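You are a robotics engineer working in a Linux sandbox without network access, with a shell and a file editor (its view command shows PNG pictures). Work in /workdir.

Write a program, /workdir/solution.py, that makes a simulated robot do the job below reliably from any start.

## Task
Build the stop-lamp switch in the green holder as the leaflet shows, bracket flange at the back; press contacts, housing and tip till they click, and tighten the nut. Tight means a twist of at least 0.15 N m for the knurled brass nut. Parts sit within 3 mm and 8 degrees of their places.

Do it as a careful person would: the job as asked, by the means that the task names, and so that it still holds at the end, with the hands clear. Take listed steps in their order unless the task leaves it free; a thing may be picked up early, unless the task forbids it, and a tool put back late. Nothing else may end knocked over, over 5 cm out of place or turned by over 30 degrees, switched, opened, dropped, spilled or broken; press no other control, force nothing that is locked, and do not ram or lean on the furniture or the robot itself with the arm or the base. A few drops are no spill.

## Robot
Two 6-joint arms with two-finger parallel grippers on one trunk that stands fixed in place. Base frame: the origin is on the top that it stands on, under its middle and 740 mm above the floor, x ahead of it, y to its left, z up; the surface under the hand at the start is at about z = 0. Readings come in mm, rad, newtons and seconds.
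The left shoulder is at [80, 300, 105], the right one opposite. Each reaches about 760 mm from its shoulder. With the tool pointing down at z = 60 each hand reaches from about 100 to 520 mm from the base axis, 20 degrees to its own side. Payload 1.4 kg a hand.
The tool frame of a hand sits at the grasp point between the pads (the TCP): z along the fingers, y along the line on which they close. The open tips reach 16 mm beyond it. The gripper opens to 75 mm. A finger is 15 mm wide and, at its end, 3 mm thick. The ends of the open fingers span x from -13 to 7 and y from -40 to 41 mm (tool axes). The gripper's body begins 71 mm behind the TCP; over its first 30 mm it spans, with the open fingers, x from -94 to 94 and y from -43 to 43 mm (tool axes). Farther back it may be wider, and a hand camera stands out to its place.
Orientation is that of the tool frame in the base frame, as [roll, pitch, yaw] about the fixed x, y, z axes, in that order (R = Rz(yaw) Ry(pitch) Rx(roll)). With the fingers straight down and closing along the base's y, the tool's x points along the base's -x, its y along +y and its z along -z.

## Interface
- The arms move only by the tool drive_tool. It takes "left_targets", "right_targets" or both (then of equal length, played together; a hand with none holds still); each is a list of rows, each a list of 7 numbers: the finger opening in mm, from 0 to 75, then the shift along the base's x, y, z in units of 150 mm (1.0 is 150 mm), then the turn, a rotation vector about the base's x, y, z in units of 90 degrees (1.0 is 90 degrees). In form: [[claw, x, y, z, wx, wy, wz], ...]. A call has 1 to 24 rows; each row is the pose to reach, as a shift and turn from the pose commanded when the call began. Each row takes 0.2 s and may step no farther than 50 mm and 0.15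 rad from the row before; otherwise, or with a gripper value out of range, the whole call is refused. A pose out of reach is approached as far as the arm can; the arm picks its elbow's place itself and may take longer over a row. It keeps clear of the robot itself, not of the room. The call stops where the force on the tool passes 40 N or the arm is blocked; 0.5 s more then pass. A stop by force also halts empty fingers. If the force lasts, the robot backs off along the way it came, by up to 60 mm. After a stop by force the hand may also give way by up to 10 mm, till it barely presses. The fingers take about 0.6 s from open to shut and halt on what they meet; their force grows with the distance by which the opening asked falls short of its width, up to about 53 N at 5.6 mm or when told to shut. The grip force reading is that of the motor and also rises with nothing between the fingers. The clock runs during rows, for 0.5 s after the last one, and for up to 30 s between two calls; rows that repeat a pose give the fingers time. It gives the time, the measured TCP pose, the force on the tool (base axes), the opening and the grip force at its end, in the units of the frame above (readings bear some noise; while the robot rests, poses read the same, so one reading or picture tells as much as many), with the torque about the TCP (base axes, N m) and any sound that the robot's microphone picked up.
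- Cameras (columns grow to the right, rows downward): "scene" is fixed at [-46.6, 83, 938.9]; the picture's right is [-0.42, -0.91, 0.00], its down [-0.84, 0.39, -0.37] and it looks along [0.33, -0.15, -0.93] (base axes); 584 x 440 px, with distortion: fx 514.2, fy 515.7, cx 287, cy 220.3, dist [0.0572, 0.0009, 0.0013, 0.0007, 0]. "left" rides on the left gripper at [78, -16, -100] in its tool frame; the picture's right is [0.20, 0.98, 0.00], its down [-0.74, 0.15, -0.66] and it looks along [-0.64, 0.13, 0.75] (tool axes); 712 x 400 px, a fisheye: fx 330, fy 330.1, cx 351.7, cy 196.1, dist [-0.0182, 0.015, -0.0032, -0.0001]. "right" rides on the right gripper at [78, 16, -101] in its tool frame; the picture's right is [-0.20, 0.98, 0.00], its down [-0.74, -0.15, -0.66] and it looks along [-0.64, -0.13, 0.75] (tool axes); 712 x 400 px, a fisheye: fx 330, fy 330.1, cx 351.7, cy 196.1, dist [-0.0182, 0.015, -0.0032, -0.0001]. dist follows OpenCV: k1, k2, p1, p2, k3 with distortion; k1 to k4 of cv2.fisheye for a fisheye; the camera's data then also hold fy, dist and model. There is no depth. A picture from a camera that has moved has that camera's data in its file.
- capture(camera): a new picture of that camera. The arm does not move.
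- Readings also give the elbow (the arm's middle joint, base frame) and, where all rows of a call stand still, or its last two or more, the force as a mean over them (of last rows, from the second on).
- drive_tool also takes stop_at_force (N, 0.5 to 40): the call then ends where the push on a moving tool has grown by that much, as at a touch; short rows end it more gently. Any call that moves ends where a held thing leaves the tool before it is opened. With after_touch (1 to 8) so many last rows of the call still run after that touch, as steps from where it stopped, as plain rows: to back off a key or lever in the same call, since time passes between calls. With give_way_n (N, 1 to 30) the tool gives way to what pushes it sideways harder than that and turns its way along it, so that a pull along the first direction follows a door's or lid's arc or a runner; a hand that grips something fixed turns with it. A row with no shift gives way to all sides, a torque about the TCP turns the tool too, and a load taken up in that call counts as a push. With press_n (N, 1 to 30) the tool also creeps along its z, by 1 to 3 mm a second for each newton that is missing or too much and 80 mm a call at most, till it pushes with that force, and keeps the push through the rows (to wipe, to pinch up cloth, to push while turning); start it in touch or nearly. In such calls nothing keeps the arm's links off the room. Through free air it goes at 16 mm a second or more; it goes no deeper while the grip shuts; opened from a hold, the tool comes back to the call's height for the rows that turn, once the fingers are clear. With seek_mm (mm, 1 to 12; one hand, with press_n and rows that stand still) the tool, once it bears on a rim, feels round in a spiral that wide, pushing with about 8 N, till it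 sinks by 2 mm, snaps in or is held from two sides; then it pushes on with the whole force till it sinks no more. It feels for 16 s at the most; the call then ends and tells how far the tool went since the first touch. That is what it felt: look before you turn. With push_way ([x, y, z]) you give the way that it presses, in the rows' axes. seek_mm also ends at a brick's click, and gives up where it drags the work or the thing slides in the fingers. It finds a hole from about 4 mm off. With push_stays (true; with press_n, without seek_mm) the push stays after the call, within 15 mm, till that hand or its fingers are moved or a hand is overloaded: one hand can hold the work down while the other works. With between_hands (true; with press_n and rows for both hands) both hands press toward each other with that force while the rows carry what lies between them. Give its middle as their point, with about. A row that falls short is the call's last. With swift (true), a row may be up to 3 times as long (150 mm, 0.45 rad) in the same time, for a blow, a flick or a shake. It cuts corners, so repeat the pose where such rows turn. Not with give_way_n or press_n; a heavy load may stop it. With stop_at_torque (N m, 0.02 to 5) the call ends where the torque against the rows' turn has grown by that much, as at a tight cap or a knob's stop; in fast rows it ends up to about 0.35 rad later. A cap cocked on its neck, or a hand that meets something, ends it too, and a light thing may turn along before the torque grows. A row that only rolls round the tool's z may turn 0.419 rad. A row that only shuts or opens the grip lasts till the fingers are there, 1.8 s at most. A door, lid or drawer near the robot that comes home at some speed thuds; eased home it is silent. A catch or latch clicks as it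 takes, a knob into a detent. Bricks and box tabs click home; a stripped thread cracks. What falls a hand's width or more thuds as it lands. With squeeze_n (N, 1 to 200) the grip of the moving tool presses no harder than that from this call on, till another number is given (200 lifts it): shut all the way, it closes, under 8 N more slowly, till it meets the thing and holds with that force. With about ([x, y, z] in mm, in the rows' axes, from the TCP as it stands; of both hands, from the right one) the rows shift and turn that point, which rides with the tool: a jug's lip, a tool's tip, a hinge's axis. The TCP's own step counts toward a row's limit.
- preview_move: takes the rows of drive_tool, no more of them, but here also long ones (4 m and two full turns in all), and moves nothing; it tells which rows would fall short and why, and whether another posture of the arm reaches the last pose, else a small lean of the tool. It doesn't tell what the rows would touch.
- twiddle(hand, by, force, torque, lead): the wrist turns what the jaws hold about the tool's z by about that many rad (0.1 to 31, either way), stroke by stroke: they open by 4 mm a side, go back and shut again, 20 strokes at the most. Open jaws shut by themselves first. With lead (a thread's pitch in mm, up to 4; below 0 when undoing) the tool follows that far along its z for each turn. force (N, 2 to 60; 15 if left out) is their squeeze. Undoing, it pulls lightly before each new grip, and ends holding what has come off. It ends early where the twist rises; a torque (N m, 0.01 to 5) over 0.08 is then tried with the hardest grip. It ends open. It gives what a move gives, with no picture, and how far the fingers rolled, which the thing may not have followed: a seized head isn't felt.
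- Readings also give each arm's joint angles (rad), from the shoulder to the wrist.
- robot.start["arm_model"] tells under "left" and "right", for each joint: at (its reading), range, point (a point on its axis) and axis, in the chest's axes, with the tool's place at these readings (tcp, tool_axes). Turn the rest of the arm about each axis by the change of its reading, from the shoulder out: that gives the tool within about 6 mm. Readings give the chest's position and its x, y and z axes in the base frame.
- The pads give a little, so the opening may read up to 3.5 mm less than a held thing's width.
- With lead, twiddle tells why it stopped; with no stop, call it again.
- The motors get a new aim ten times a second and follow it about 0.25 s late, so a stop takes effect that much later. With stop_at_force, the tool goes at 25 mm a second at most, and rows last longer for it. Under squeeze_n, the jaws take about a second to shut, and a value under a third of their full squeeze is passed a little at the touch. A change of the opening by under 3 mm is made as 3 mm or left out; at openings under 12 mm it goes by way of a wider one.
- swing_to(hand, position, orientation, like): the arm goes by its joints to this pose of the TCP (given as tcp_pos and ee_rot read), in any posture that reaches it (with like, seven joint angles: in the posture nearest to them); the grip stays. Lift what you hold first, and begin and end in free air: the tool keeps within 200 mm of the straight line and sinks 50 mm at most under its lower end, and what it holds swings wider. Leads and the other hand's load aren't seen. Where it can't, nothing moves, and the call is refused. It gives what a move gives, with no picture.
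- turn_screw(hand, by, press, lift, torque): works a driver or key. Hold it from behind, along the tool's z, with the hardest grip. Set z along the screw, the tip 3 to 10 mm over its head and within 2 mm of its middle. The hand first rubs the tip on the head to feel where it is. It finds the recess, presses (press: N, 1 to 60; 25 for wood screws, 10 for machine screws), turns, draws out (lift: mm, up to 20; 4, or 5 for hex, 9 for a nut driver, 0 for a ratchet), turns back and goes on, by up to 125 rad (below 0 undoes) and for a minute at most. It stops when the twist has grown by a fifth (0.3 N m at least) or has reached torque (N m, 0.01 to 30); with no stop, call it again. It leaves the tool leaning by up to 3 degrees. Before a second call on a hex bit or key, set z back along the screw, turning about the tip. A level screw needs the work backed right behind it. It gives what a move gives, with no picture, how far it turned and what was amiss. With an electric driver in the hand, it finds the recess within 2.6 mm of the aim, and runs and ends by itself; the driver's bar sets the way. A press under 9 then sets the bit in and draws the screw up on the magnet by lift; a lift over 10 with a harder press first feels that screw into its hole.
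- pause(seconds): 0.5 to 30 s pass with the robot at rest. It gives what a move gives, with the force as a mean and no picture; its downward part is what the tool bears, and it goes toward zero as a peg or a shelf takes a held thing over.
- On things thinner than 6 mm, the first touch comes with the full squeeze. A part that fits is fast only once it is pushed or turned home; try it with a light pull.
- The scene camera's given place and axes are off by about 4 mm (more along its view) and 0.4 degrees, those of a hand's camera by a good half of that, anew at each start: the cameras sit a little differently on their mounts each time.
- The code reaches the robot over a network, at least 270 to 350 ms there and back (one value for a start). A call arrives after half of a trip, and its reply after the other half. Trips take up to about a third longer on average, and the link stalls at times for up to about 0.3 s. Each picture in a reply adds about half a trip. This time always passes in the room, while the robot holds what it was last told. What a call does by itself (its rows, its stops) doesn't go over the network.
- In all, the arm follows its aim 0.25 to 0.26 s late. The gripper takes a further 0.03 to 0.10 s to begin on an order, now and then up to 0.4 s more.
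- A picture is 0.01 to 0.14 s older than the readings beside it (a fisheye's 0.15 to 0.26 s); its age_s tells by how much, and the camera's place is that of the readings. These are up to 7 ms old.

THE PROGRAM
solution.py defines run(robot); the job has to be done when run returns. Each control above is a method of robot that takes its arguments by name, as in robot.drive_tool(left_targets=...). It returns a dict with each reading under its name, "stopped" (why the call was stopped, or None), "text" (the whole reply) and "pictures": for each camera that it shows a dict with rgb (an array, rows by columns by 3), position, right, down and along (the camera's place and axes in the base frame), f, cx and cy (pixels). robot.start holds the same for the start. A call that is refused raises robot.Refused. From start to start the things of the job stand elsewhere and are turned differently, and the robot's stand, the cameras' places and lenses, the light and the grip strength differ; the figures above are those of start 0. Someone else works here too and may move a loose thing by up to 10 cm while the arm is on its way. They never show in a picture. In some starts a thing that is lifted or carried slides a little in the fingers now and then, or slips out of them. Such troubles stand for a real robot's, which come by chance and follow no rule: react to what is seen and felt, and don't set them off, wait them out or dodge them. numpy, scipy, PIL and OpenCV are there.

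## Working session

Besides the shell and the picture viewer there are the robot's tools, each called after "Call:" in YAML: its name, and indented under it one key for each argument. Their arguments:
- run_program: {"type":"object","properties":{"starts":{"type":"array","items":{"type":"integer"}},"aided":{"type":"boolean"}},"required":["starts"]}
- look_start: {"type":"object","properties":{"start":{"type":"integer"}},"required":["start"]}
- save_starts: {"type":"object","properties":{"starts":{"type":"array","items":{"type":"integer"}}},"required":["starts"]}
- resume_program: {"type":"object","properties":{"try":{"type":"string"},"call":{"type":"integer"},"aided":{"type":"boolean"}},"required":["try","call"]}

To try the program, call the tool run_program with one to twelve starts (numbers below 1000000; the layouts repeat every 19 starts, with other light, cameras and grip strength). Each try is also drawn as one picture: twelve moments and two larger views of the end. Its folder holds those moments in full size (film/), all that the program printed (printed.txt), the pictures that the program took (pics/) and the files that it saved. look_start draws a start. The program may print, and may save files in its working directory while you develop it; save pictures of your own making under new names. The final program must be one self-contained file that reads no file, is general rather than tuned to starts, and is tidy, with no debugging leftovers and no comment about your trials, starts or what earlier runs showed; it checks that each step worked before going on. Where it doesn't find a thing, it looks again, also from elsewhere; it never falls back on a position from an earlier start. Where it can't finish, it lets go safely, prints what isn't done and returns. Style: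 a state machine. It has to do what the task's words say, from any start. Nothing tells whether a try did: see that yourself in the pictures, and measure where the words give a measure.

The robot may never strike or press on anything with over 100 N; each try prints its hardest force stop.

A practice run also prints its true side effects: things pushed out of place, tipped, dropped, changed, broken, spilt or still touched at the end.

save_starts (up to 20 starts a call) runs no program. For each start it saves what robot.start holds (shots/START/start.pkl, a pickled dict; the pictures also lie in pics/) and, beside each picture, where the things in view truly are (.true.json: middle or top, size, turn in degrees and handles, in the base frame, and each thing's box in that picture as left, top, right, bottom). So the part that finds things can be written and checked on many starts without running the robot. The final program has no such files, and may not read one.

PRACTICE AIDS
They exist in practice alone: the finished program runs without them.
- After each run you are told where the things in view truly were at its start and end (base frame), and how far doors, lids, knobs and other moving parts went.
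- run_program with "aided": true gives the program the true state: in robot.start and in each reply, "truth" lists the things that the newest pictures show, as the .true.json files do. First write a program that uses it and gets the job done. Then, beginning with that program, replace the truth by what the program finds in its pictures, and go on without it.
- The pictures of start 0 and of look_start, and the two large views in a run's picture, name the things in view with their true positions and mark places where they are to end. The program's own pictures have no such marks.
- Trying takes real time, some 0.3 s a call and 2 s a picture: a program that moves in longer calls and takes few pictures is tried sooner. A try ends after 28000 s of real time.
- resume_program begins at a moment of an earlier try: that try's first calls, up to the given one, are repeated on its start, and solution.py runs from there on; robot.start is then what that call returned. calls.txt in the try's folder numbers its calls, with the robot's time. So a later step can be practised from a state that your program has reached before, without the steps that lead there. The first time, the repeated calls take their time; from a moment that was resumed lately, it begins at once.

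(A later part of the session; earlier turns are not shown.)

```bash
cd /workdir; cat src/h_setup.py src/e_bench.py
```

```text
# ---------------------------------------------------------------------------- looking about

class Trouble(Exception):
    """A step could not be done."""


CALIBRATION_LOOKS = [(255, 0, 0, 0, 0), (230, 50, 0, 0, 0.3), (200, 95, 0, 0, 0), (205, 20, 20, 5, -0.4),
                     (205, -45, 0, 0, -0.3), (200, -95, 0, 0, 0), (205, -20, -18, 5, 0.4), (200, 0, 0, 22, 0)]


def fit_mounts(bench):
    """Draws both hands back and finds their cameras' seats from the open and the narrow fingers."""
    for arm in (bench.right, bench.left):
        views = [(View(bench.robot.start["pictures"][arm.side]), arm.opening)]
        arm.grip = 14.0
        arm.travel([bench.parking(arm)])
        views.append((arm.look(), arm.opening))
        score = arm.fit_mount(views)
        note(arm.side, "mount", round(score, 2), arm.mount[:3, 3].round(2))  # dev


def calibrate(bench, arm):
    """Looks at the holder from many postures to learn the arm's errors; gives the pictures."""
    views = []
    for distance, spin, tilt, lean, aside in CALIBRATION_LOOKS:
        goal = bench.outlook(arm, carry(bench.holder, 15 * Z), distance, spin * DEG * arm.sign,
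                             tilt * DEG, lean * DEG, (aside, -0.22, 1))
        if goal is not None and bench.go(arm, goal):
            view = bench.look(arm)
            if (len(arm.sightings) > 3 and register(bench, view)) or register(bench, view, rough=True):
                views.append(view)
    return views


def look_at(bench, arm, target, distance, spins, sights):
    """A picture of a place on the table, or None if the hand can't get a view of it."""
    for sight, spin in itertools.product(sights, spins):
        goal = bench.outlook(arm, target, distance, spin * DEG * arm.sign, sight=sight)
        if goal is not None and bench.go(arm, goal):
            view = bench.look(arm)
            register(bench, view)
            return view
    return None


def sweep(bench, arm, shift=0):
    """Yields pictures of the arm's half of the table."""
    for index, y in enumerate((-270, -140, -10) if arm is bench.right else (120, 250)):
        for x in (130, 260, 390)[::1 if index % 2 == 0 else -1]:
            target = np.array([x + shift, bench.holder[1, 3] + y - shift, 0])
            target[0] = max(target[0], arm.base[0] + np.sqrt(max(0, 160 ** 2 - (target[1] - arm.base[1]) ** 2)))
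            spins = (60, 100, 0, -60) if x < 200 else (0, 50, -50, 100)
            view = look_at(bench, arm, target, 225, spins[::-1] if shift else spins, [(0, -0.17, 1)])
            if view is not None:
                yield view


def look_round(bench, point, distance, turned=0):
    """Yields pictures of a place from two sides, taken by the hand that is better placed for it."""
    arms = sorted((bench.right, bench.left), key=lambda arm: norm(point - arm.base) - 90 * arm.sign)
    for side in (1, -1):
        spins = side * np.roll((45, 80, 15, 120), -turned)
        for sights, arm in itertools.product(([(0, -0.3, 1)], [(0.55, -0.1, 1), (-0.55, -0.1, 1)]), arms):
            view = look_at(bench, arm, point, distance, spins, sights)
            if view is not None:
                yield view
                break


def inspect(bench, kind, name, place, view, turned):
    """Looks closely at what may be a part in a view, however it lies; its score and its pose."""
    point = carry(place, kind.centre)
    views = (list(look_round(bench, point, 185, turned)) + [view])[:2]
    found = [sighting(bench, views, kind, name, point, lambda finder: finder.best(kind.rests))]
    found += [at_home(bench, views, kind, name, home) for home in homes(bench, kind)
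              if norm(carry(home, kind.centre) - point) < 15]
    score, place = max(found, key=lambda f: f[0])
    if len(views) == 2 and 0.2 < score < 0.75 and bench.distance(carry(place, kind.corners), (name,)) < 8:
        tilted_score, tilted = leaning(bench, views, kind, name, carry(place, kind.centre))
        note("leaning", round(score, 2), round(tilted_score, 2), show_pose(bench, tilted))  # dev
        if tilted_score > score + 0.09:
            score, place = tilted_score - 0.03, tilted
    note("inspect", name, round(score, 2), place is not None and show_pose(bench, place))  # dev
    if place is not None: snap(Dev.job, views, [(kind.shape, place)])  # dev
    return score, place


def search(bench, kind, name, leads, review):
    """Looks for a part at some leads and round the first, then all over the table; its pose, or None.

    Each picture is first given to review. The longer the search lasts, the less clear a sighting has to be.
    """
    right, left = bench.right, bench.left
    right.grip = left.grip = 14.0
    beside = [lead + way for lead in leads[:1] for way in (70 * X, -70 * X, 70 * Y, -70 * Y)]
    rounds = [look_round(bench, spot * [1, 1, 0], 250) for spot in leads + beside]
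    sweeps = [sweep(bench, arm, shift) for shift in (0, 50) for arm in (right, left)]
    inspected, best = 9 * bench.ruled_out, (0.0, None)
    for count, view in enumerate(itertools.chain(*rounds[:-2], *sweeps[:2], *rounds[-2:], *sweeps[2:])):
        review(view)
        for score, place in locate(bench, [view], kind, name, kind.rests)[:3]:
            centre = carry(place, kind.centre)
            expected = any(norm(centre - lead) < 15 for lead in leads[:1])
            visits = sum(norm(centre - other) < 12 for other in inspected)
            if score > (0.56 + 0.06 * visits if visits else 0.28 if expected else 0.42):
                inspected.append(centre)
                score, place = inspect(bench, kind, name, place, view, visits)
                best = max(best, (score + 0.08 * expected, place), key=lambda found: found[0])
                if best[0] > 0.6:
                    break
        if best[0] > max(0.45, 0.6 - 0.007 * count):
            return best[1]
    return None


# ---------------------------------------------------------------------------- the bench

class Floor:
    """Where the cameras have seen bare table, and how high whatever covers the rest may be."""

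    CELL = 4
    CORNER = np.array([-120, -640])

    def __init__(self):
        self.free = np.zeros((210, 320), bool)
        self.cells = np.dstack([*np.indices(self.free.shape)]) * self.CELL + self.CORNER
        self.heights = np.zeros(self.free.shape, np.float32)

    def carve(self, view):
        points = np.dstack([self.cells, np.zeros(self.free.shape)])
        pixels = view.project(points)
        rays = unit(points - view.eye)
        bare = sample(cv2.erode(view.tint("table"), np.ones((3, 3))), pixels) > 0.6
        self.free |= bare & view.shows(pixels) & (rays[..., 2] < -0.45) & (rays @ view.pose[:3, 2] > 0.3)

    def outline(self, shape, place, grow):
        """The cells under a shape."""
        mask = np.zeros(self.free.shape, np.uint8)
        for corners in shape.corners:
            hull = cv2.convexHull(np.float32(carry(place, corners)[:, :2] - self.CORNER)[:, ::-1] / self.CELL)
            cv2.fillConvexPoly(mask, hull.round().astype(np.int32), 1)
        return cv2.distanceTransform(1 - mask, cv2.DIST_L2, 3) <= grow / self.CELL

    def explain(self, shape, place):
        top = min(60, carry(place, np.vstack(shape.corners))[:, 2].max())
        self.free |= self.outline(shape, place, 7 + 0.25 * top)

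    def update(self, behind):
        """Large covered patches are the leaflets, leaning back from x = behind on, or the wall.

        Thin patches are things whose rims the views have worn away.
        """
        covered = cv2.morphologyEx(np.uint8(~self.free), cv2.MORPH_OPEN, np.ones((3, 3), np.uint8))
        large = cv2.morphologyEx(covered, cv2.MORPH_OPEN, np.ones((15, 15), np.uint8)) > 0
        large = (cv2.dilate(np.uint8(large), np.ones((7, 7), np.uint8)) & covered) > 0
        leaning = large & (self.cells[..., 0] > behind)
        run = np.zeros(self.free.shape)
        for row in range(1, len(run)):
            run[row] = (run[row - 1] + self.CELL) * leaning[row]
        beside = cv2.dilate(np.uint8(self.free & (self.cells[..., 0] > 170)), np.ones((131, 1), np.uint8))
        wall = np.roll(np.cumsum(beside, axis=1) == 0, 5, axis=1) & (self.cells[..., 1] < -440)
        wall[:, :5] = True
        thin = np.uint8(~self.free) > cv2.dilate(covered, np.ones((5, 5), np.uint8))
        thin = thin & (cv2.blur(np.float32(thin), (5, 5)) > 0.1)
        small = ((covered > 0) & ~large) | (cv2.dilate(np.uint8(thin), np.ones((5, 5), np.uint8)) > 0)
        self.heights = np.where(wall, 600, np.maximum(run * 1.45, 36 * small).clip(0, 270))
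        self.beyond = cv2.erode(np.uint8(large), np.ones((7, 7), np.uint8)) > 0
        self.levels = np.r_[5:45:10, 50:300:15]
        self.gaps = np.array([cv2.distanceTransform(np.uint8(self.heights < level), cv2.DIST_L2, 5)
                              for level in self.levels]) * self.CELL - self.CELL / 2

    def cell(self, points):
        row, column = ((np.asarray(points)[..., :2] - self.CORNER) / self.CELL).round().astype(int).T
        return row.clip(0, self.free.shape[0] - 1), column.clip(0, self.free.shape[1] - 1)

    def distance(self, points):
        """About how far the points are from the things that no model explains."""
        aside = self.gaps[(slice(None), *self.cell(points))]
        above = points[:, 2] - self.levels[:, None] - 5
        return np.where(aside > 0, np.hypot(aside, above.clip(0)), above).min(axis=0)


class Bench:
    """The two arms, all that is known to stand on the table, and safe ways between it."""

    def __init__(self, robot):
        self.robot = robot
        self.right, self.left = Arm(robot, "right"), Arm(robot, "left")
        self.floor = Floor()
        self.things = {"mast": (MAST, pose())}
        for arm in (self.right, self.left):
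            self.things[arm.side + " foot"] = (FOOT, pose([*arm.base[:2], 0]))
        self.held, self.shunned, self.ruled_out = {}, [], []
        self.ceiling = 55

    @property
    def holder(self):
        return self.things["holder"][1]

    def other(self, arm):
        return self.left if arm is self.right else self.right

    def put(self, name, shape, place):
        self.things[name] = (shape, place)

    def loads(self):
        return [(self.held[arm.side][0], arm.tool @ self.held[arm.side][1])
                for arm in (self.right, self.left) if arm.side in self.held]

    def look(self, arm):
        view = arm.look()
        view.other_hands = self.other(arm).solids()
        return view

    def look_from_above(self):
        view = View(self.robot.capture(camera="scene")["pictures"]["scene"])
        view.other_hands = self.right.solids() + self.left.solids()
        return view

    def support(self, point):
        """The height of the fixtures' top, or of the table, under a point."""
        top, foot = np.array([[point[0], point[1], 40.0]]), np.array([point[0], point[1], 0.0])
        shares = [shape.first_hits(carry(inverse(place), top), carry(inverse(place), foot), 0)[0]
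                  for shape, place in self.fixtures()]
        return 40 * (1 - min([1] + shares))

    def fixtures(self):
        return [self.things[name] for name in ("holder", "rack", "stand") if name in self.things]

    def near(self, point, radius, skip=()):
        """The things that come within about a radius of a point."""
        found = []
        for name, (shape, place) in self.things.items():
            local = (point - place[:3, 3]) @ place[:3, :3]
            if name not in skip and norm(local - local.clip(shape.low, shape.high)) < radius:
                found.append((shape, place))
        return found

    def distance(self, points, skip=(), limit=60):
        """The least distance of some points from the known things."""
        middle = points.mean(axis=0)
        radius = np.linalg.norm(points - middle, axis=1).max()
        return min([limit] + [shape.distance(carry(inverse(place), points)).min()
                              for shape, place in self.near(middle, radius + limit, skip)])

    def room(self, points, skip=(), limit=60):
        """The least distance of some points from all that stands on the table."""
        return min(self.distance(points, skip, limit), self.floor.distance(points).min())

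    def finger_gap(self, tool, opening, skip=(), things=None):
        """How far the fingers keep from the table and the known things, finely measured."""
        fingers = [tool @ place for place in finger_places(opening)]
        points = np.vstack([carry(place, FINGER_SKIN) for place in fingers])
        least = min(8, points[:, 2].min()) if things is None else 8
        for shape, place in self.near(tool[:3, 3], 75 + opening / 2, skip) if things is None else things:
            local = carry(inverse(place), points)
            local = local[((local > shape.low - 8) & (local < shape.high + 8)).all(axis=1)]
            apart = shape.distance(local).min() if len(local) else 8
            if apart < least + 3 and shape not in (MAST, FOOT):
                skin = shape.skin(2)
                skin = skin[((skin > local.min(axis=0) - 8) & (skin < local.max(axis=0) + 8)).all(axis=1)] if len(local) else skin
                apart = min([apart] + [FINGER.distance(carry(inverse(finger) @ place, skin)).min(initial=8) for finger in fingers])
            least = min(least, apart)
        return float(least)

    def body_gap(self, arm, joints, skip=()):
        """How far the palm, the camera and the links keep from the table, the things and the upper arm."""
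        palm, balls = carry(arm.true.forward(joints)[0], arm.palm.skin(18)), arm.balls(joints)
        links = np.array([self.floor.distance(balls[3:]), MAST.distance(balls[3:])]) - BALL_RADII[3:]
        own = cdist(palm, balls[:5]) - BALL_RADII[:5] - np.where(arm.palm.skin(18)[:, :1] > 30, -3, 10)
        return float(min(palm[:, 2].min(), self.room(palm, skip), links.min(), own.min()))

    def arm_gap(self, arm, joints, other_joints=None):
        """How far one arm keeps from the other, less the distance that the robot itself wants."""
        other = self.other(arm)
        postures = [(arm, joints), (other, other.joints if other_joints is None else other_joints)]
        balls = [a.balls(q) for a, q in postures]
        solids = [a.solids(a.true.forward(q)[0]) for a, q in postures]
        hands = [np.vstack([carry(place, shape.skin(18)) for shape, place in hand]) for hand in solids]
        gaps = [(cdist(*balls) - BALL_RADII - BALL_RADII[:, None]).min()]
        gaps += [(cdist(hand, centres) - BALL_RADII).min() for hand, centres in zip(hands, balls[::-1])]
        if np.linalg.norm(hands[0] - solids[1][-1][1][:3, 3], axis=1).min() < 220:
            gaps += [shape.distance(carry(inverse(place), hands[0])).min() for shape, place in solids[1]]
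        return float(min(gaps)) - 12

    def clearance(self, arm, joints, other_joints=None):
        """How far an arm in a posture, with its load, keeps from everything."""
        tool = arm.true.forward(joints)[0]
        solids = arm.solids(tool, max(arm.opening, arm.grip))[:2]
        if arm.side in self.held:
            shape, seat = self.held[arm.side]
            solids.append((shape, tool @ seat))
        points = np.vstack([carry(place, shape.skin(7)) for shape, place in solids])
        return min(points[:, 2].min() - self.ceiling, self.room(points), self.body_gap(arm, joints),
                   self.arm_gap(arm, joints, other_joints))

    def raised(self, arm, joints, rise, inward=0):
        """A posture with the hand higher and nearer the arm's base, leaning if it has to."""
        tool = arm.true.forward(joints)[0]
        radial = unit((tool[:3, 3] - arm.base) * [1, 1, 0])
        for lean in np.arange(0, 60, 4) * DEG:
            aim = nudged(tool, np.r_[rise * Z - inward * radial, np.cross(radial, Z) * lean])
            result = arm.true.solve(aim, joints)
            if arm.true.room(result) > 0.02:
                return result
        return None

    def path_clear(self, arm, waypoints, margin):
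        """Whether the way keeps the margin; near its ends, as much of it as they have."""
        postures = [waypoints[0]]
        for a, b in zip(waypoints, waypoints[1:]):
            count = int(np.abs((b - a) * [450, 400, 350, 250, 200, 130]).max() / 14) + 1
            postures += [a + (b - a) * (i + 1) / count for i in range(count)]
        ends = [self.clearance(arm, joints) for joints in (postures[0], postures[-1])]
        count = len(postures) - 1
        for index in sorted(range(1, count), key=lambda i: -(i & -i)):
            needed = min(margin, ends[0] + 2 * index - 3, ends[1] + 2 * (count - index) - 3)
            if self.clearance(arm, postures[index]) < needed:
                return False
        return True

    def route(self, arm, goal, margin=14, start=None):
        """Joint waypoints from where the arm is to a posture, over and round the things."""
        start = arm.joints if start is None else start
        if self.path_clear(arm, [start, goal], margin):
            return [goal]
        heights = [arm.true.forward(joints)[0][2, 3] for joints in (start, goal)]
        for ends, inward, level in itertools.product(((1, 1), (1, 0), (0, 1)), (0, 60, 130), (70, 85, 100, 130, 165, 210)):
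            vias = []
            for joints, height in zip((start, goal), heights):
                top = self.raised(arm, joints, max(level - height, 0))
                radius = norm((arm.true.forward(joints)[0][:3, 3] - arm.base)[:2])
                pull = min(inward, radius - 200)
                vias.append([top, self.raised(arm, top, 0, pull)] if pull > 0 and top is not None else [top])
            path = ends[0] * vias[0] + ends[1] * vias[1][::-1] + [goal]
            if all(joints is not None for joints in path) and self.path_clear(arm, [start] + path, margin):
                return path
        return None

    def go(self, arm, goal, margin=14):
        """Takes an arm to a posture, after the other arm has made room if it must."""
        path = None if self.arm_gap(arm, goal) < 5 else self.route(arm, goal, margin)
        other = self.other(arm)
        if path is None and np.abs(other.joints - self.parking(other)).max() > 0.15:
            aside = self.route(other, self.parking(other), 8) or self.route(other, self.parking(other), 2)
            if aside is not None:
                other.travel(aside)
                path = self.route(arm, goal, margin)
        if path is None and self.arm_gap(arm, goal) >= 0:
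            path = self.route(arm, goal, 4)
        if path is not None:
            arm.travel(path)
        return path is not None

    def parking(self, arm):
        point = arm.base * [1, 1, 0] + [190, 70 * (arm is self.left), 125]
        return arm.reach(pose(point, arm.attitude(point, 0)))

    def outlook(self, arm, target, distance, spin=0.0, tilt=0.0, lean=0.0, sight=(0, -0.25, 1)):
        """A posture, free once the other arm is parked, in which the camera sees a point in a given direction."""
        for farther in (0, 20, 45, 80):
            for extra in np.arange(0, 50, 4) * DEG:
                rotation = arm.attitude(target, spin, lean + extra, tilt)
                eye = target - (distance + farther) * rotation @ arm.mount[:3, :3] @ unit(sight)
                joints = arm.reach(pose(eye - rotation @ arm.mount[:3, 3], rotation))
                if joints is not None:
                    if self.clearance(arm, joints, self.parking(self.other(arm))) > 16:
                        return joints
                    break
        return None
```

```bash
cd /workdir; cat src/f_find.py
```

```text
# ---------------------------------------------------------------------------- finding things

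def lying_flat(shift, yaw):
    """Firmness of a pose that may slide and turn on the table."""
    return stiffness([shift, shift, 0.05], [0.001, 0.001, yaw])


def blobs(view, tint, height, smallest, largest):
    """Places of the patches of a colour whose area, in mm^2 at that height, is in a range."""
    mask = np.uint8(view.tint(tint) > 0.5)
    _, _, stats, centres = cv2.connectedComponentsWithStats(mask)
    found = []
    for area, pixel in zip(stats[1:, 4], centres[1:]):
        if area >= 3 and view.ray(pixel)[2] < -0.35:
            point = view.at_height(pixel, height)
            if smallest <= area * (norm(point - view.eye) / view.focal[0]) ** 2 <= largest:
                found.append(point)
    return found


def holder_candidates(view):
    """Poses of the holder that the scene picture allows, the likeliest first."""
    fits = []
    for point in blobs(view, "green", 20, 400, 4500):
        if not 120 < point[0] < 520 or abs(point[1]) > 450:
            continue
        place = pose(point * [1, 1, 0])
        pixel = view.project(place[:3, 3])
        search = Search(view, pixel, 12, span_in(view, HOLDER, place))
        tries = [(*search.peak(search.edge_scores(HOLDER, place @ spun(Z, yaw))), yaw)
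                 for yaw in np.arange(-45, 46, 5) * DEG]
        score, shift, yaw = max(tries, key=lambda t: t[0])
        start = pose(view.at_height(pixel + shift, 0), turn(Z * yaw))
        fit = fit_thing([view], HOLDER, start, lying_flat(5, 0.1), reaches=NARROW)
        fits.append((score + fit.agreement, fit.pose))
    return sorted(fits, key=lambda f: -f[0])


def register(bench, view, names=("holder", "rack", "stand"), rough=False):
    """Fits a hand camera's pose to the fixtures in its picture; False if they don't show."""
    others = [thing for name, thing in bench.things.items() if name not in names] + bench.loads()
    fixtures = [bench.things[name] for name in names if name in bench.things]
    counts = [len(view.seen_edges(*thing, others)[0]) * (norm(thing[1][:3, 3] - view.eye) < 330)
              for thing in fixtures]
    if sum(counts) < 70 and not rough:
        return False
    clearest = fixtures[int(np.argmax(counts))]
    fixtures = [thing for thing, count in zip(fixtures, counts) if count or rough]
    prior, fits = view.pose, []
    for depth, radius in ((0, 56), (-7, 56), (7, 56)) if rough else ((0, 0), (0, 16), (-3, 16), (3, 16)):
        view.pose = shifted(prior, depth * unit(clearest[1][:3, 3] - prior[:3, 3]))
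        if radius:
            aim_camera(view, *clearest, radius, np.arange(-8, 9, 2) * DEG if rough else (0,))
        firmness = stiffness(12, 0.06) if rough else stiffness(2, 0.01)
        fits.append(fit_camera(view, fixtures, firmness, others, prior=None if rough else prior))
        if fits[-1].agreement > 0.78:
            break
    fit = max(fits, key=lambda f: f.agreement)
    view.registered = fit.agreement > 0.55 and fit.count > 70
    view.pose = fit.pose if view.registered else prior
    if fit.agreement < 0.72 or norm(gap(fit.pose, prior)[:3]) > 2.2: note("register", view.arm.side, len(fits), round(fit.agreement, 2), fit.count, show(gap(fit.pose, prior)))  # dev
    if view.registered:
        view.arm.learn(view, fit.information)
    return view.registered


def colour_of(bench, view, kind, name):
    """Where a picture has the kind's colour, where it is open, and where known things have it too."""
    known = [thing for key, thing in bench.things.items() if key != name]
    trunk = cv2.dilate(view.mask([thing for thing in known if thing[0] in (MAST, FOOT)]), np.ones((11, 11), np.uint8))
    opened = np.float32(1 - (cv2.dilate(view.mask(view.hands()) | trunk, np.ones((7, 7), np.uint8)) | view.blind))
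    alike = view.mask(known, tint=kind.tint)
    if kind.tint == "white":
        alike |= view.mask(known, tint="grey")
    alike = np.float32(cv2.dilate(alike, np.ones((3, 3), np.uint8)))
    return view.tint(kind.tint) * opened * (1 - alike), opened, alike


def seeds(bench, view, kind, name):
    """Places, at the height of the kind's middle, where a picture shows a patch that may be it."""
    colour = colour_of(bench, view, kind, name)[0]
    mask = cv2.morphologyEx(np.uint8(colour > 0.45), cv2.MORPH_CLOSE, np.ones((3, 3), np.uint8))
    _, _, stats, centres = cv2.connectedComponentsWithStats(mask)
    height, found = carry(kind.rests[0], kind.centre)[2], []
    for area, pixel in zip(stats[1:, 4], centres[1:]):
        if area < 6 or view.ray(pixel)[2] > -0.5:
            continue
        point = view.at_height(pixel, height)
        share = area / (view.scale_at(point) * kind.size) ** 2
        near = 10 < point[0] < bench.holder[0, 3] + 230 and -420 < point[1] - bench.holder[1, 3] < 350
        if 0.035 < share < 1.6 and near and not bench.floor.beyond[bench.floor.cell(point)]:
            found.append(point)
    return found


def view_merit(view, kind, point):
    """How well a picture shows a thing at a place: large, from above and uncovered."""
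    ring = point + kind.size / 2 * np.array([[0, 0, 0], [1, 0, 0], [-1, 0, 0], [0, 1, 0], [0, -1, 0]])
    free = view.shows(view.project(ring), 6) & ~view.hidden(ring, (), 2)
    steep = -unit(point - view.eye)[2]
    return view.scale_at(point) * free[0] * free.mean() ** 3 * min(1, 1.4 * steep) ** 2


class Finder:
    """Tries poses of one thing on the part of a picture around a point."""

    def __init__(self, bench, view, kind, name, point, radius):
        self.bench, self.view, self.kind, self.name = bench, view, kind, name
        self.pixel, scale = view.project(point), view.scale_at(point)
        self.search = Search(view, self.pixel, radius * scale + 2, 0.75 * kind.size * scale + 12)
        colour, opened, self.alike = colour_of(bench, view, kind, name)
        self.colour, self.opened = self.search.cut(colour), self.search.cut(opened * (1 - self.alike))
        self.others = bench.near(point, 90, skip=(name,))

    def fill(self, place):
        return self.search.fill_scores(self.kind.shape, place, self.kind.tint, self.colour, self.opened)

    def slide(self, place):
        """The best score of a pose slid over its level, and that pose."""
        score, shift = self.search.peak(self.search.edge_scores(self.kind.shape, place) + 0.6 * self.fill(place))
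        middle = carry(place, self.kind.centre)
        return score, shifted(place, self.view.at_height(self.view.project(middle) + shift, middle[2]) - middle)

    def judge(self, place):
        """Fits a pose to the edges; its score from 0 to 1 and the fitted pose."""
        firmness = stiffness([3, 3, 0.03], self.kind.play(place, 0.001), pivot=place[:3, :3] @ self.kind.centre)
        place = fit_thing([self.view], self.kind.shape, place, firmness, self.others, (4, 3, 2.2, 1.6, 1.6)).pose
        return self.score(place), place

    def score(self, place):
        """How well a pose explains the picture, from 0 to 1."""
        middle = carry(place, self.kind.centre)
        shift = np.round(self.view.project(middle) - self.pixel).astype(int).clip(-self.search.radius, self.search.radius)
        centred = shifted(place, self.view.at_depth(self.view.project(middle) - shift, middle) - middle)
        fill = self.fill(centred)[shift[1] + self.search.radius, shift[0] + self.search.radius]
        outline = self.view.mask([(self.kind.shape, place)])
        share = 0.45 * (1 - (outline * self.alike).sum() / (outline.sum() + 1))
        score = (0.55 * self.own_edges(place) + share * fill) / (0.6 + 0.89 * share)
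        housed = any(norm(carry(home, self.kind.centre) - middle) < 9 for home in homes(self.bench, self.kind))
        inside = 0 if housed else -self.bench.distance(carry(place, self.kind.shape.skin(3)), (self.name,), 0)
        return float(score * min(1, 0.3 + self.setting(outline)) * np.clip(1.2 - 0.2 * inside, 0.4, 1))

    def own_edges(self, place):
        """The share of a pose's edges that the picture shows, other than those of known things."""
        view = self.view
        points, tangents = view.seen_edges(self.kind.shape, place, self.others)
        if len(points) < 4:
            return 0.0
        pixels, normals, _ = view.outline(place, points, tangents)
        offsets, contrast = view.find_edges(pixels, normals, 1.6)
        shown = ((contrast - 3) / 9).clip(0, 1) * (np.abs(offsets) < 0.8)
        known, across = self.known_edges
        apart = pixels[:, None] - known
        beside = (np.abs((apart * across).sum(axis=2)) < 1.3) & (np.linalg.norm(apart, axis=2) < 3.5)
        explained = (beside & (np.abs(normals @ across.T) > 0.95)).any(axis=1)
        return shown[~explained].sum() / max(25, len(points) - 0.5 * explained.sum())

    def known_edges(self):
        """Pixels and normals of the edges of the things round about."""
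        found = [(np.zeros((0, 2)),) * 2]
        for thing in self.others:
            points, tangents = self.view.seen_edges(*thing, [other for other in self.others if other[1] is not thing[1]])
            found += [self.view.outline(thing[1], points, tangents)[:2]] if len(points) else []
        return [np.vstack(column) for column in zip(*found)]

    def setting(self, outline):
        """How much of what lies round an outline is table, or known things."""
        view = self.view
        ring = cv2.dilate(outline, np.ones((15, 15), np.uint8)) > cv2.dilate(outline, np.ones((5, 5), np.uint8))
        known = cv2.dilate(view.mask(self.others + view.hands()), np.ones((5, 5), np.uint8)) | view.blind
        return np.maximum(view.tint("table"), known)[ring].sum() / (ring.sum() + 1)

    def refind(self, place):
        return self.judge(self.slide(place)[1])

    def best(self, rests, levels=None):
        """The best of all turns of some rests, on the table or on a fixture."""
        tries = []
        for rest in rests:
            height = carry(rest, self.kind.centre)[2]
            for level in self.levels(height) if levels is None else levels:
                foot = self.view.at_height(self.pixel, level + height) - height * Z
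                tries += [self.slide(pose(foot, turn(Z * yaw)) @ rest) for yaw in self.kind.yaws(rest)]
        tries.sort(key=lambda t: -t[0])
        return max((self.judge(place) for _, place in tries[:4]), key=lambda t: t[0])

    def levels(self, height):
        levels = {0.0}
        for level in (0, 8, 20):
            top = self.bench.support(self.view.at_height(self.pixel, level + height))
            if abs(top - level) < 7:
                levels.add(round(top, 1))
        return levels


def homes(bench, kind):
    """Poses on the fixtures that are made for a kind of part."""
    rack, stand = (bench.things.get(name, (None, None))[1] for name in ("rack", "stand"))
    places = {"contact": [(rack, (0, y, 6)) for y in (-42, -4, 4, 42)],
              "plunger": [(rack, (0, y, 14.9)) for y in (-37.3, 37.3)],
              "washer": [(stand, (0, -32.3, 17))] + [(stand, (0, y, 4.9)) for y in (-12, -4, 4, 11)]}
    return [shifted(fixture, fixture[:3, :3] @ point) for key, entries in places.items() if KINDS[key] is kind
            for fixture, point in entries if fixture is not None]


def clusters(bench, views, kind, name):
    """One point for each place where the pictures show the kind's colour."""
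    points = [(view_merit(view, kind, point), point) for view in views for point in seeds(bench, view, kind, name)]
    kept = []
    for merit, point in sorted(points, key=lambda p: -p[0]):
        if merit > 0.3 and all(norm(point - other) > 4 + 0.25 * kind.size for other in kept):
            kept.append(point)
    return kept


def sighting(bench, views, kind, name, point, attempt):
    """The pose that attempt(finder) gives near a point, scored in the two pictures that show it best."""
    ranked = sorted(views, key=lambda view: -view_merit(view, kind, point))[:2]
    ranked = [view for view in ranked if view_merit(view, kind, point) > 0.3]
    if not ranked:
        return 0.0, None
    score, place = attempt(Finder(bench, ranked[0], kind, name, point, 3 + 0.25 * kind.size))
    if len(ranked) > 1 and score > 0.25:
        second = Finder(bench, ranked[1], kind, name, carry(place, kind.centre), 2.5).refind(place)[0]
        areas = [share * view.mask([(kind.shape, place)]).sum() + 1 for share, view in zip((0.6, 0.4), ranked)]
        score = np.average([score, second], weights=areas)
    return score, place


def overhang(bench, kind, name, place):
    """How far the middle of a thing lies beyond the points at which it touches the table and other things."""
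    skin, middle = carry(place, kind.shape.skin(2)), carry(place, kind.centre)
    gaps = [shape.distance(carry(inverse(at), skin)) for shape, at in bench.near(middle, kind.size, (name,))]
    touching = skin[np.min(gaps + [skin[:, 2]], axis=0) < 2.2]
    if len(touching) == 0:
        return kind.size
    return max(0, -cv2.pointPolygonTest(cv2.convexHull(np.float32(touching[:, :2])), tuple(middle[:2]), True))


def leaning(bench, views, kind, name, point):
    """The best pose with any tilt that two pictures allow near a point, and its score."""
    finders = [Finder(bench, view, kind, name, point, 6 + 0.25 * kind.size) for view in views]
    downs, tries = [], []
    for index, height in enumerate(np.linspace(-0.99, 0.99, 80)):
        down = np.r_[np.sqrt(1 - height ** 2) * turn(Z * 2.4 * index)[:2, 0], height]
        if any(angle_between(twin[:3, :3] @ down, other) < 14 * DEG for twin in kind.twins(24) for other in downs):
            continue
        downs.append(down)
        for yaw in np.arange(18) * 20 * DEG:
            rotation = turn(Z * yaw) @ turn_onto(down, -Z)
            scores, places = zip(*(finder.slide(pose(point - rotation @ kind.centre, rotation)) for finder in finders))
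            middle, apart = meeting([view.eye for view in views], [carry(place, kind.centre) for place in places])
            tries.append((sum(scores) - 0.04 * apart, pose(middle - rotation @ kind.centre, rotation)))
    found = []
    for _, start in sorted(tries, key=lambda t: -t[0])[:14]:
        firmness = stiffness(2, 0.12, pivot=start[:3, :3] @ kind.centre)
        place = hunt(views, kind, start, firmness, finders[0].others).pose
        place = shifted(place, max(0, -carry(place, kind.corners)[:, 2].min()) * Z)
        score = np.mean([finder.score(place) for finder in finders])
        found.append((score - 0.025 * overhang(bench, kind, name, place), place))
    return max(found, key=lambda f: f[0])


def at_home(bench, views, kind, name, home):
    point = carry(home, kind.centre)
    broadside = [view for view in views if not kind.shape.sheets or abs(unit(point - view.eye) @ home[:3, 1]) > 0.2]
    return sighting(bench, broadside or views, kind, name, point, lambda finder: finder.refind(home))


def candidates(bench, views, kind, name, rests, levels=None):
    return [sighting(bench, views, kind, name, point, lambda finder: finder.best(rests, levels))
            for point in clusters(bench, views, kind, name)]


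def locate_fixture(bench, views, name):
    """The pose of the rack or the stand that best fits all pictures of it, or None."""
    kind, fits = KINDS[name], []
    for score, place in sorted(candidates(bench, views, kind, name, [pose()], [0.0]), key=lambda f: -f[0])[:4]:
        if score > 0.5:
            place = pose(place[:3, 3] * [1, 1, 0], turn(Z * heading(place[:3, 0])))
            near = [view for view in views if view.registered and view_merit(view, kind, place[:3, 3]) > 0.4]
            if near:
                clearest = max(near, key=lambda view: view_merit(view, kind, place[:3, 3]))
                place = Finder(bench, clearest, kind, name, carry(place, kind.centre), 9).slide(place)[1]
                fits.append(fit_thing(near, kind.shape, place, lying_flat(4, 0.05), bench.near(place[:3, 3], 150)))
    note("fixture", name, [(round(f.agreement, 2), f.count, show_pose(bench, f.pose)) for f in fits])  # dev
    fit = max(fits, key=lambda f: f.agreement, default=None)
    return fit.pose if fit is not None and fit.agreement > 0.45 else None


def locate(bench, views, kind, name, rests):
    """The (score, pose) pairs that the pictures offer for a part, the best first."""
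    twins = [place[:3, 3] for key, (shape, place) in bench.things.items() if key != name and shape is kind.shape]

    def ranked(found):
        return sorted((f for f in found if f[0] > 0 and all(norm(f[1][:3, 3] - twin) > 8 for twin in twins)),
                      key=lambda f: -f[0])

    found = ranked(at_home(bench, views, kind, name, home) for home in homes(bench, kind))
    if not found or found[0][0] < 0.62:
        found = ranked(found + candidates(bench, views, kind, name, rests))
    note("locate", name, len(found), [(round(s, 2), show_pose(bench, p)) for s, p in found[:3]])  # dev
    return found
```

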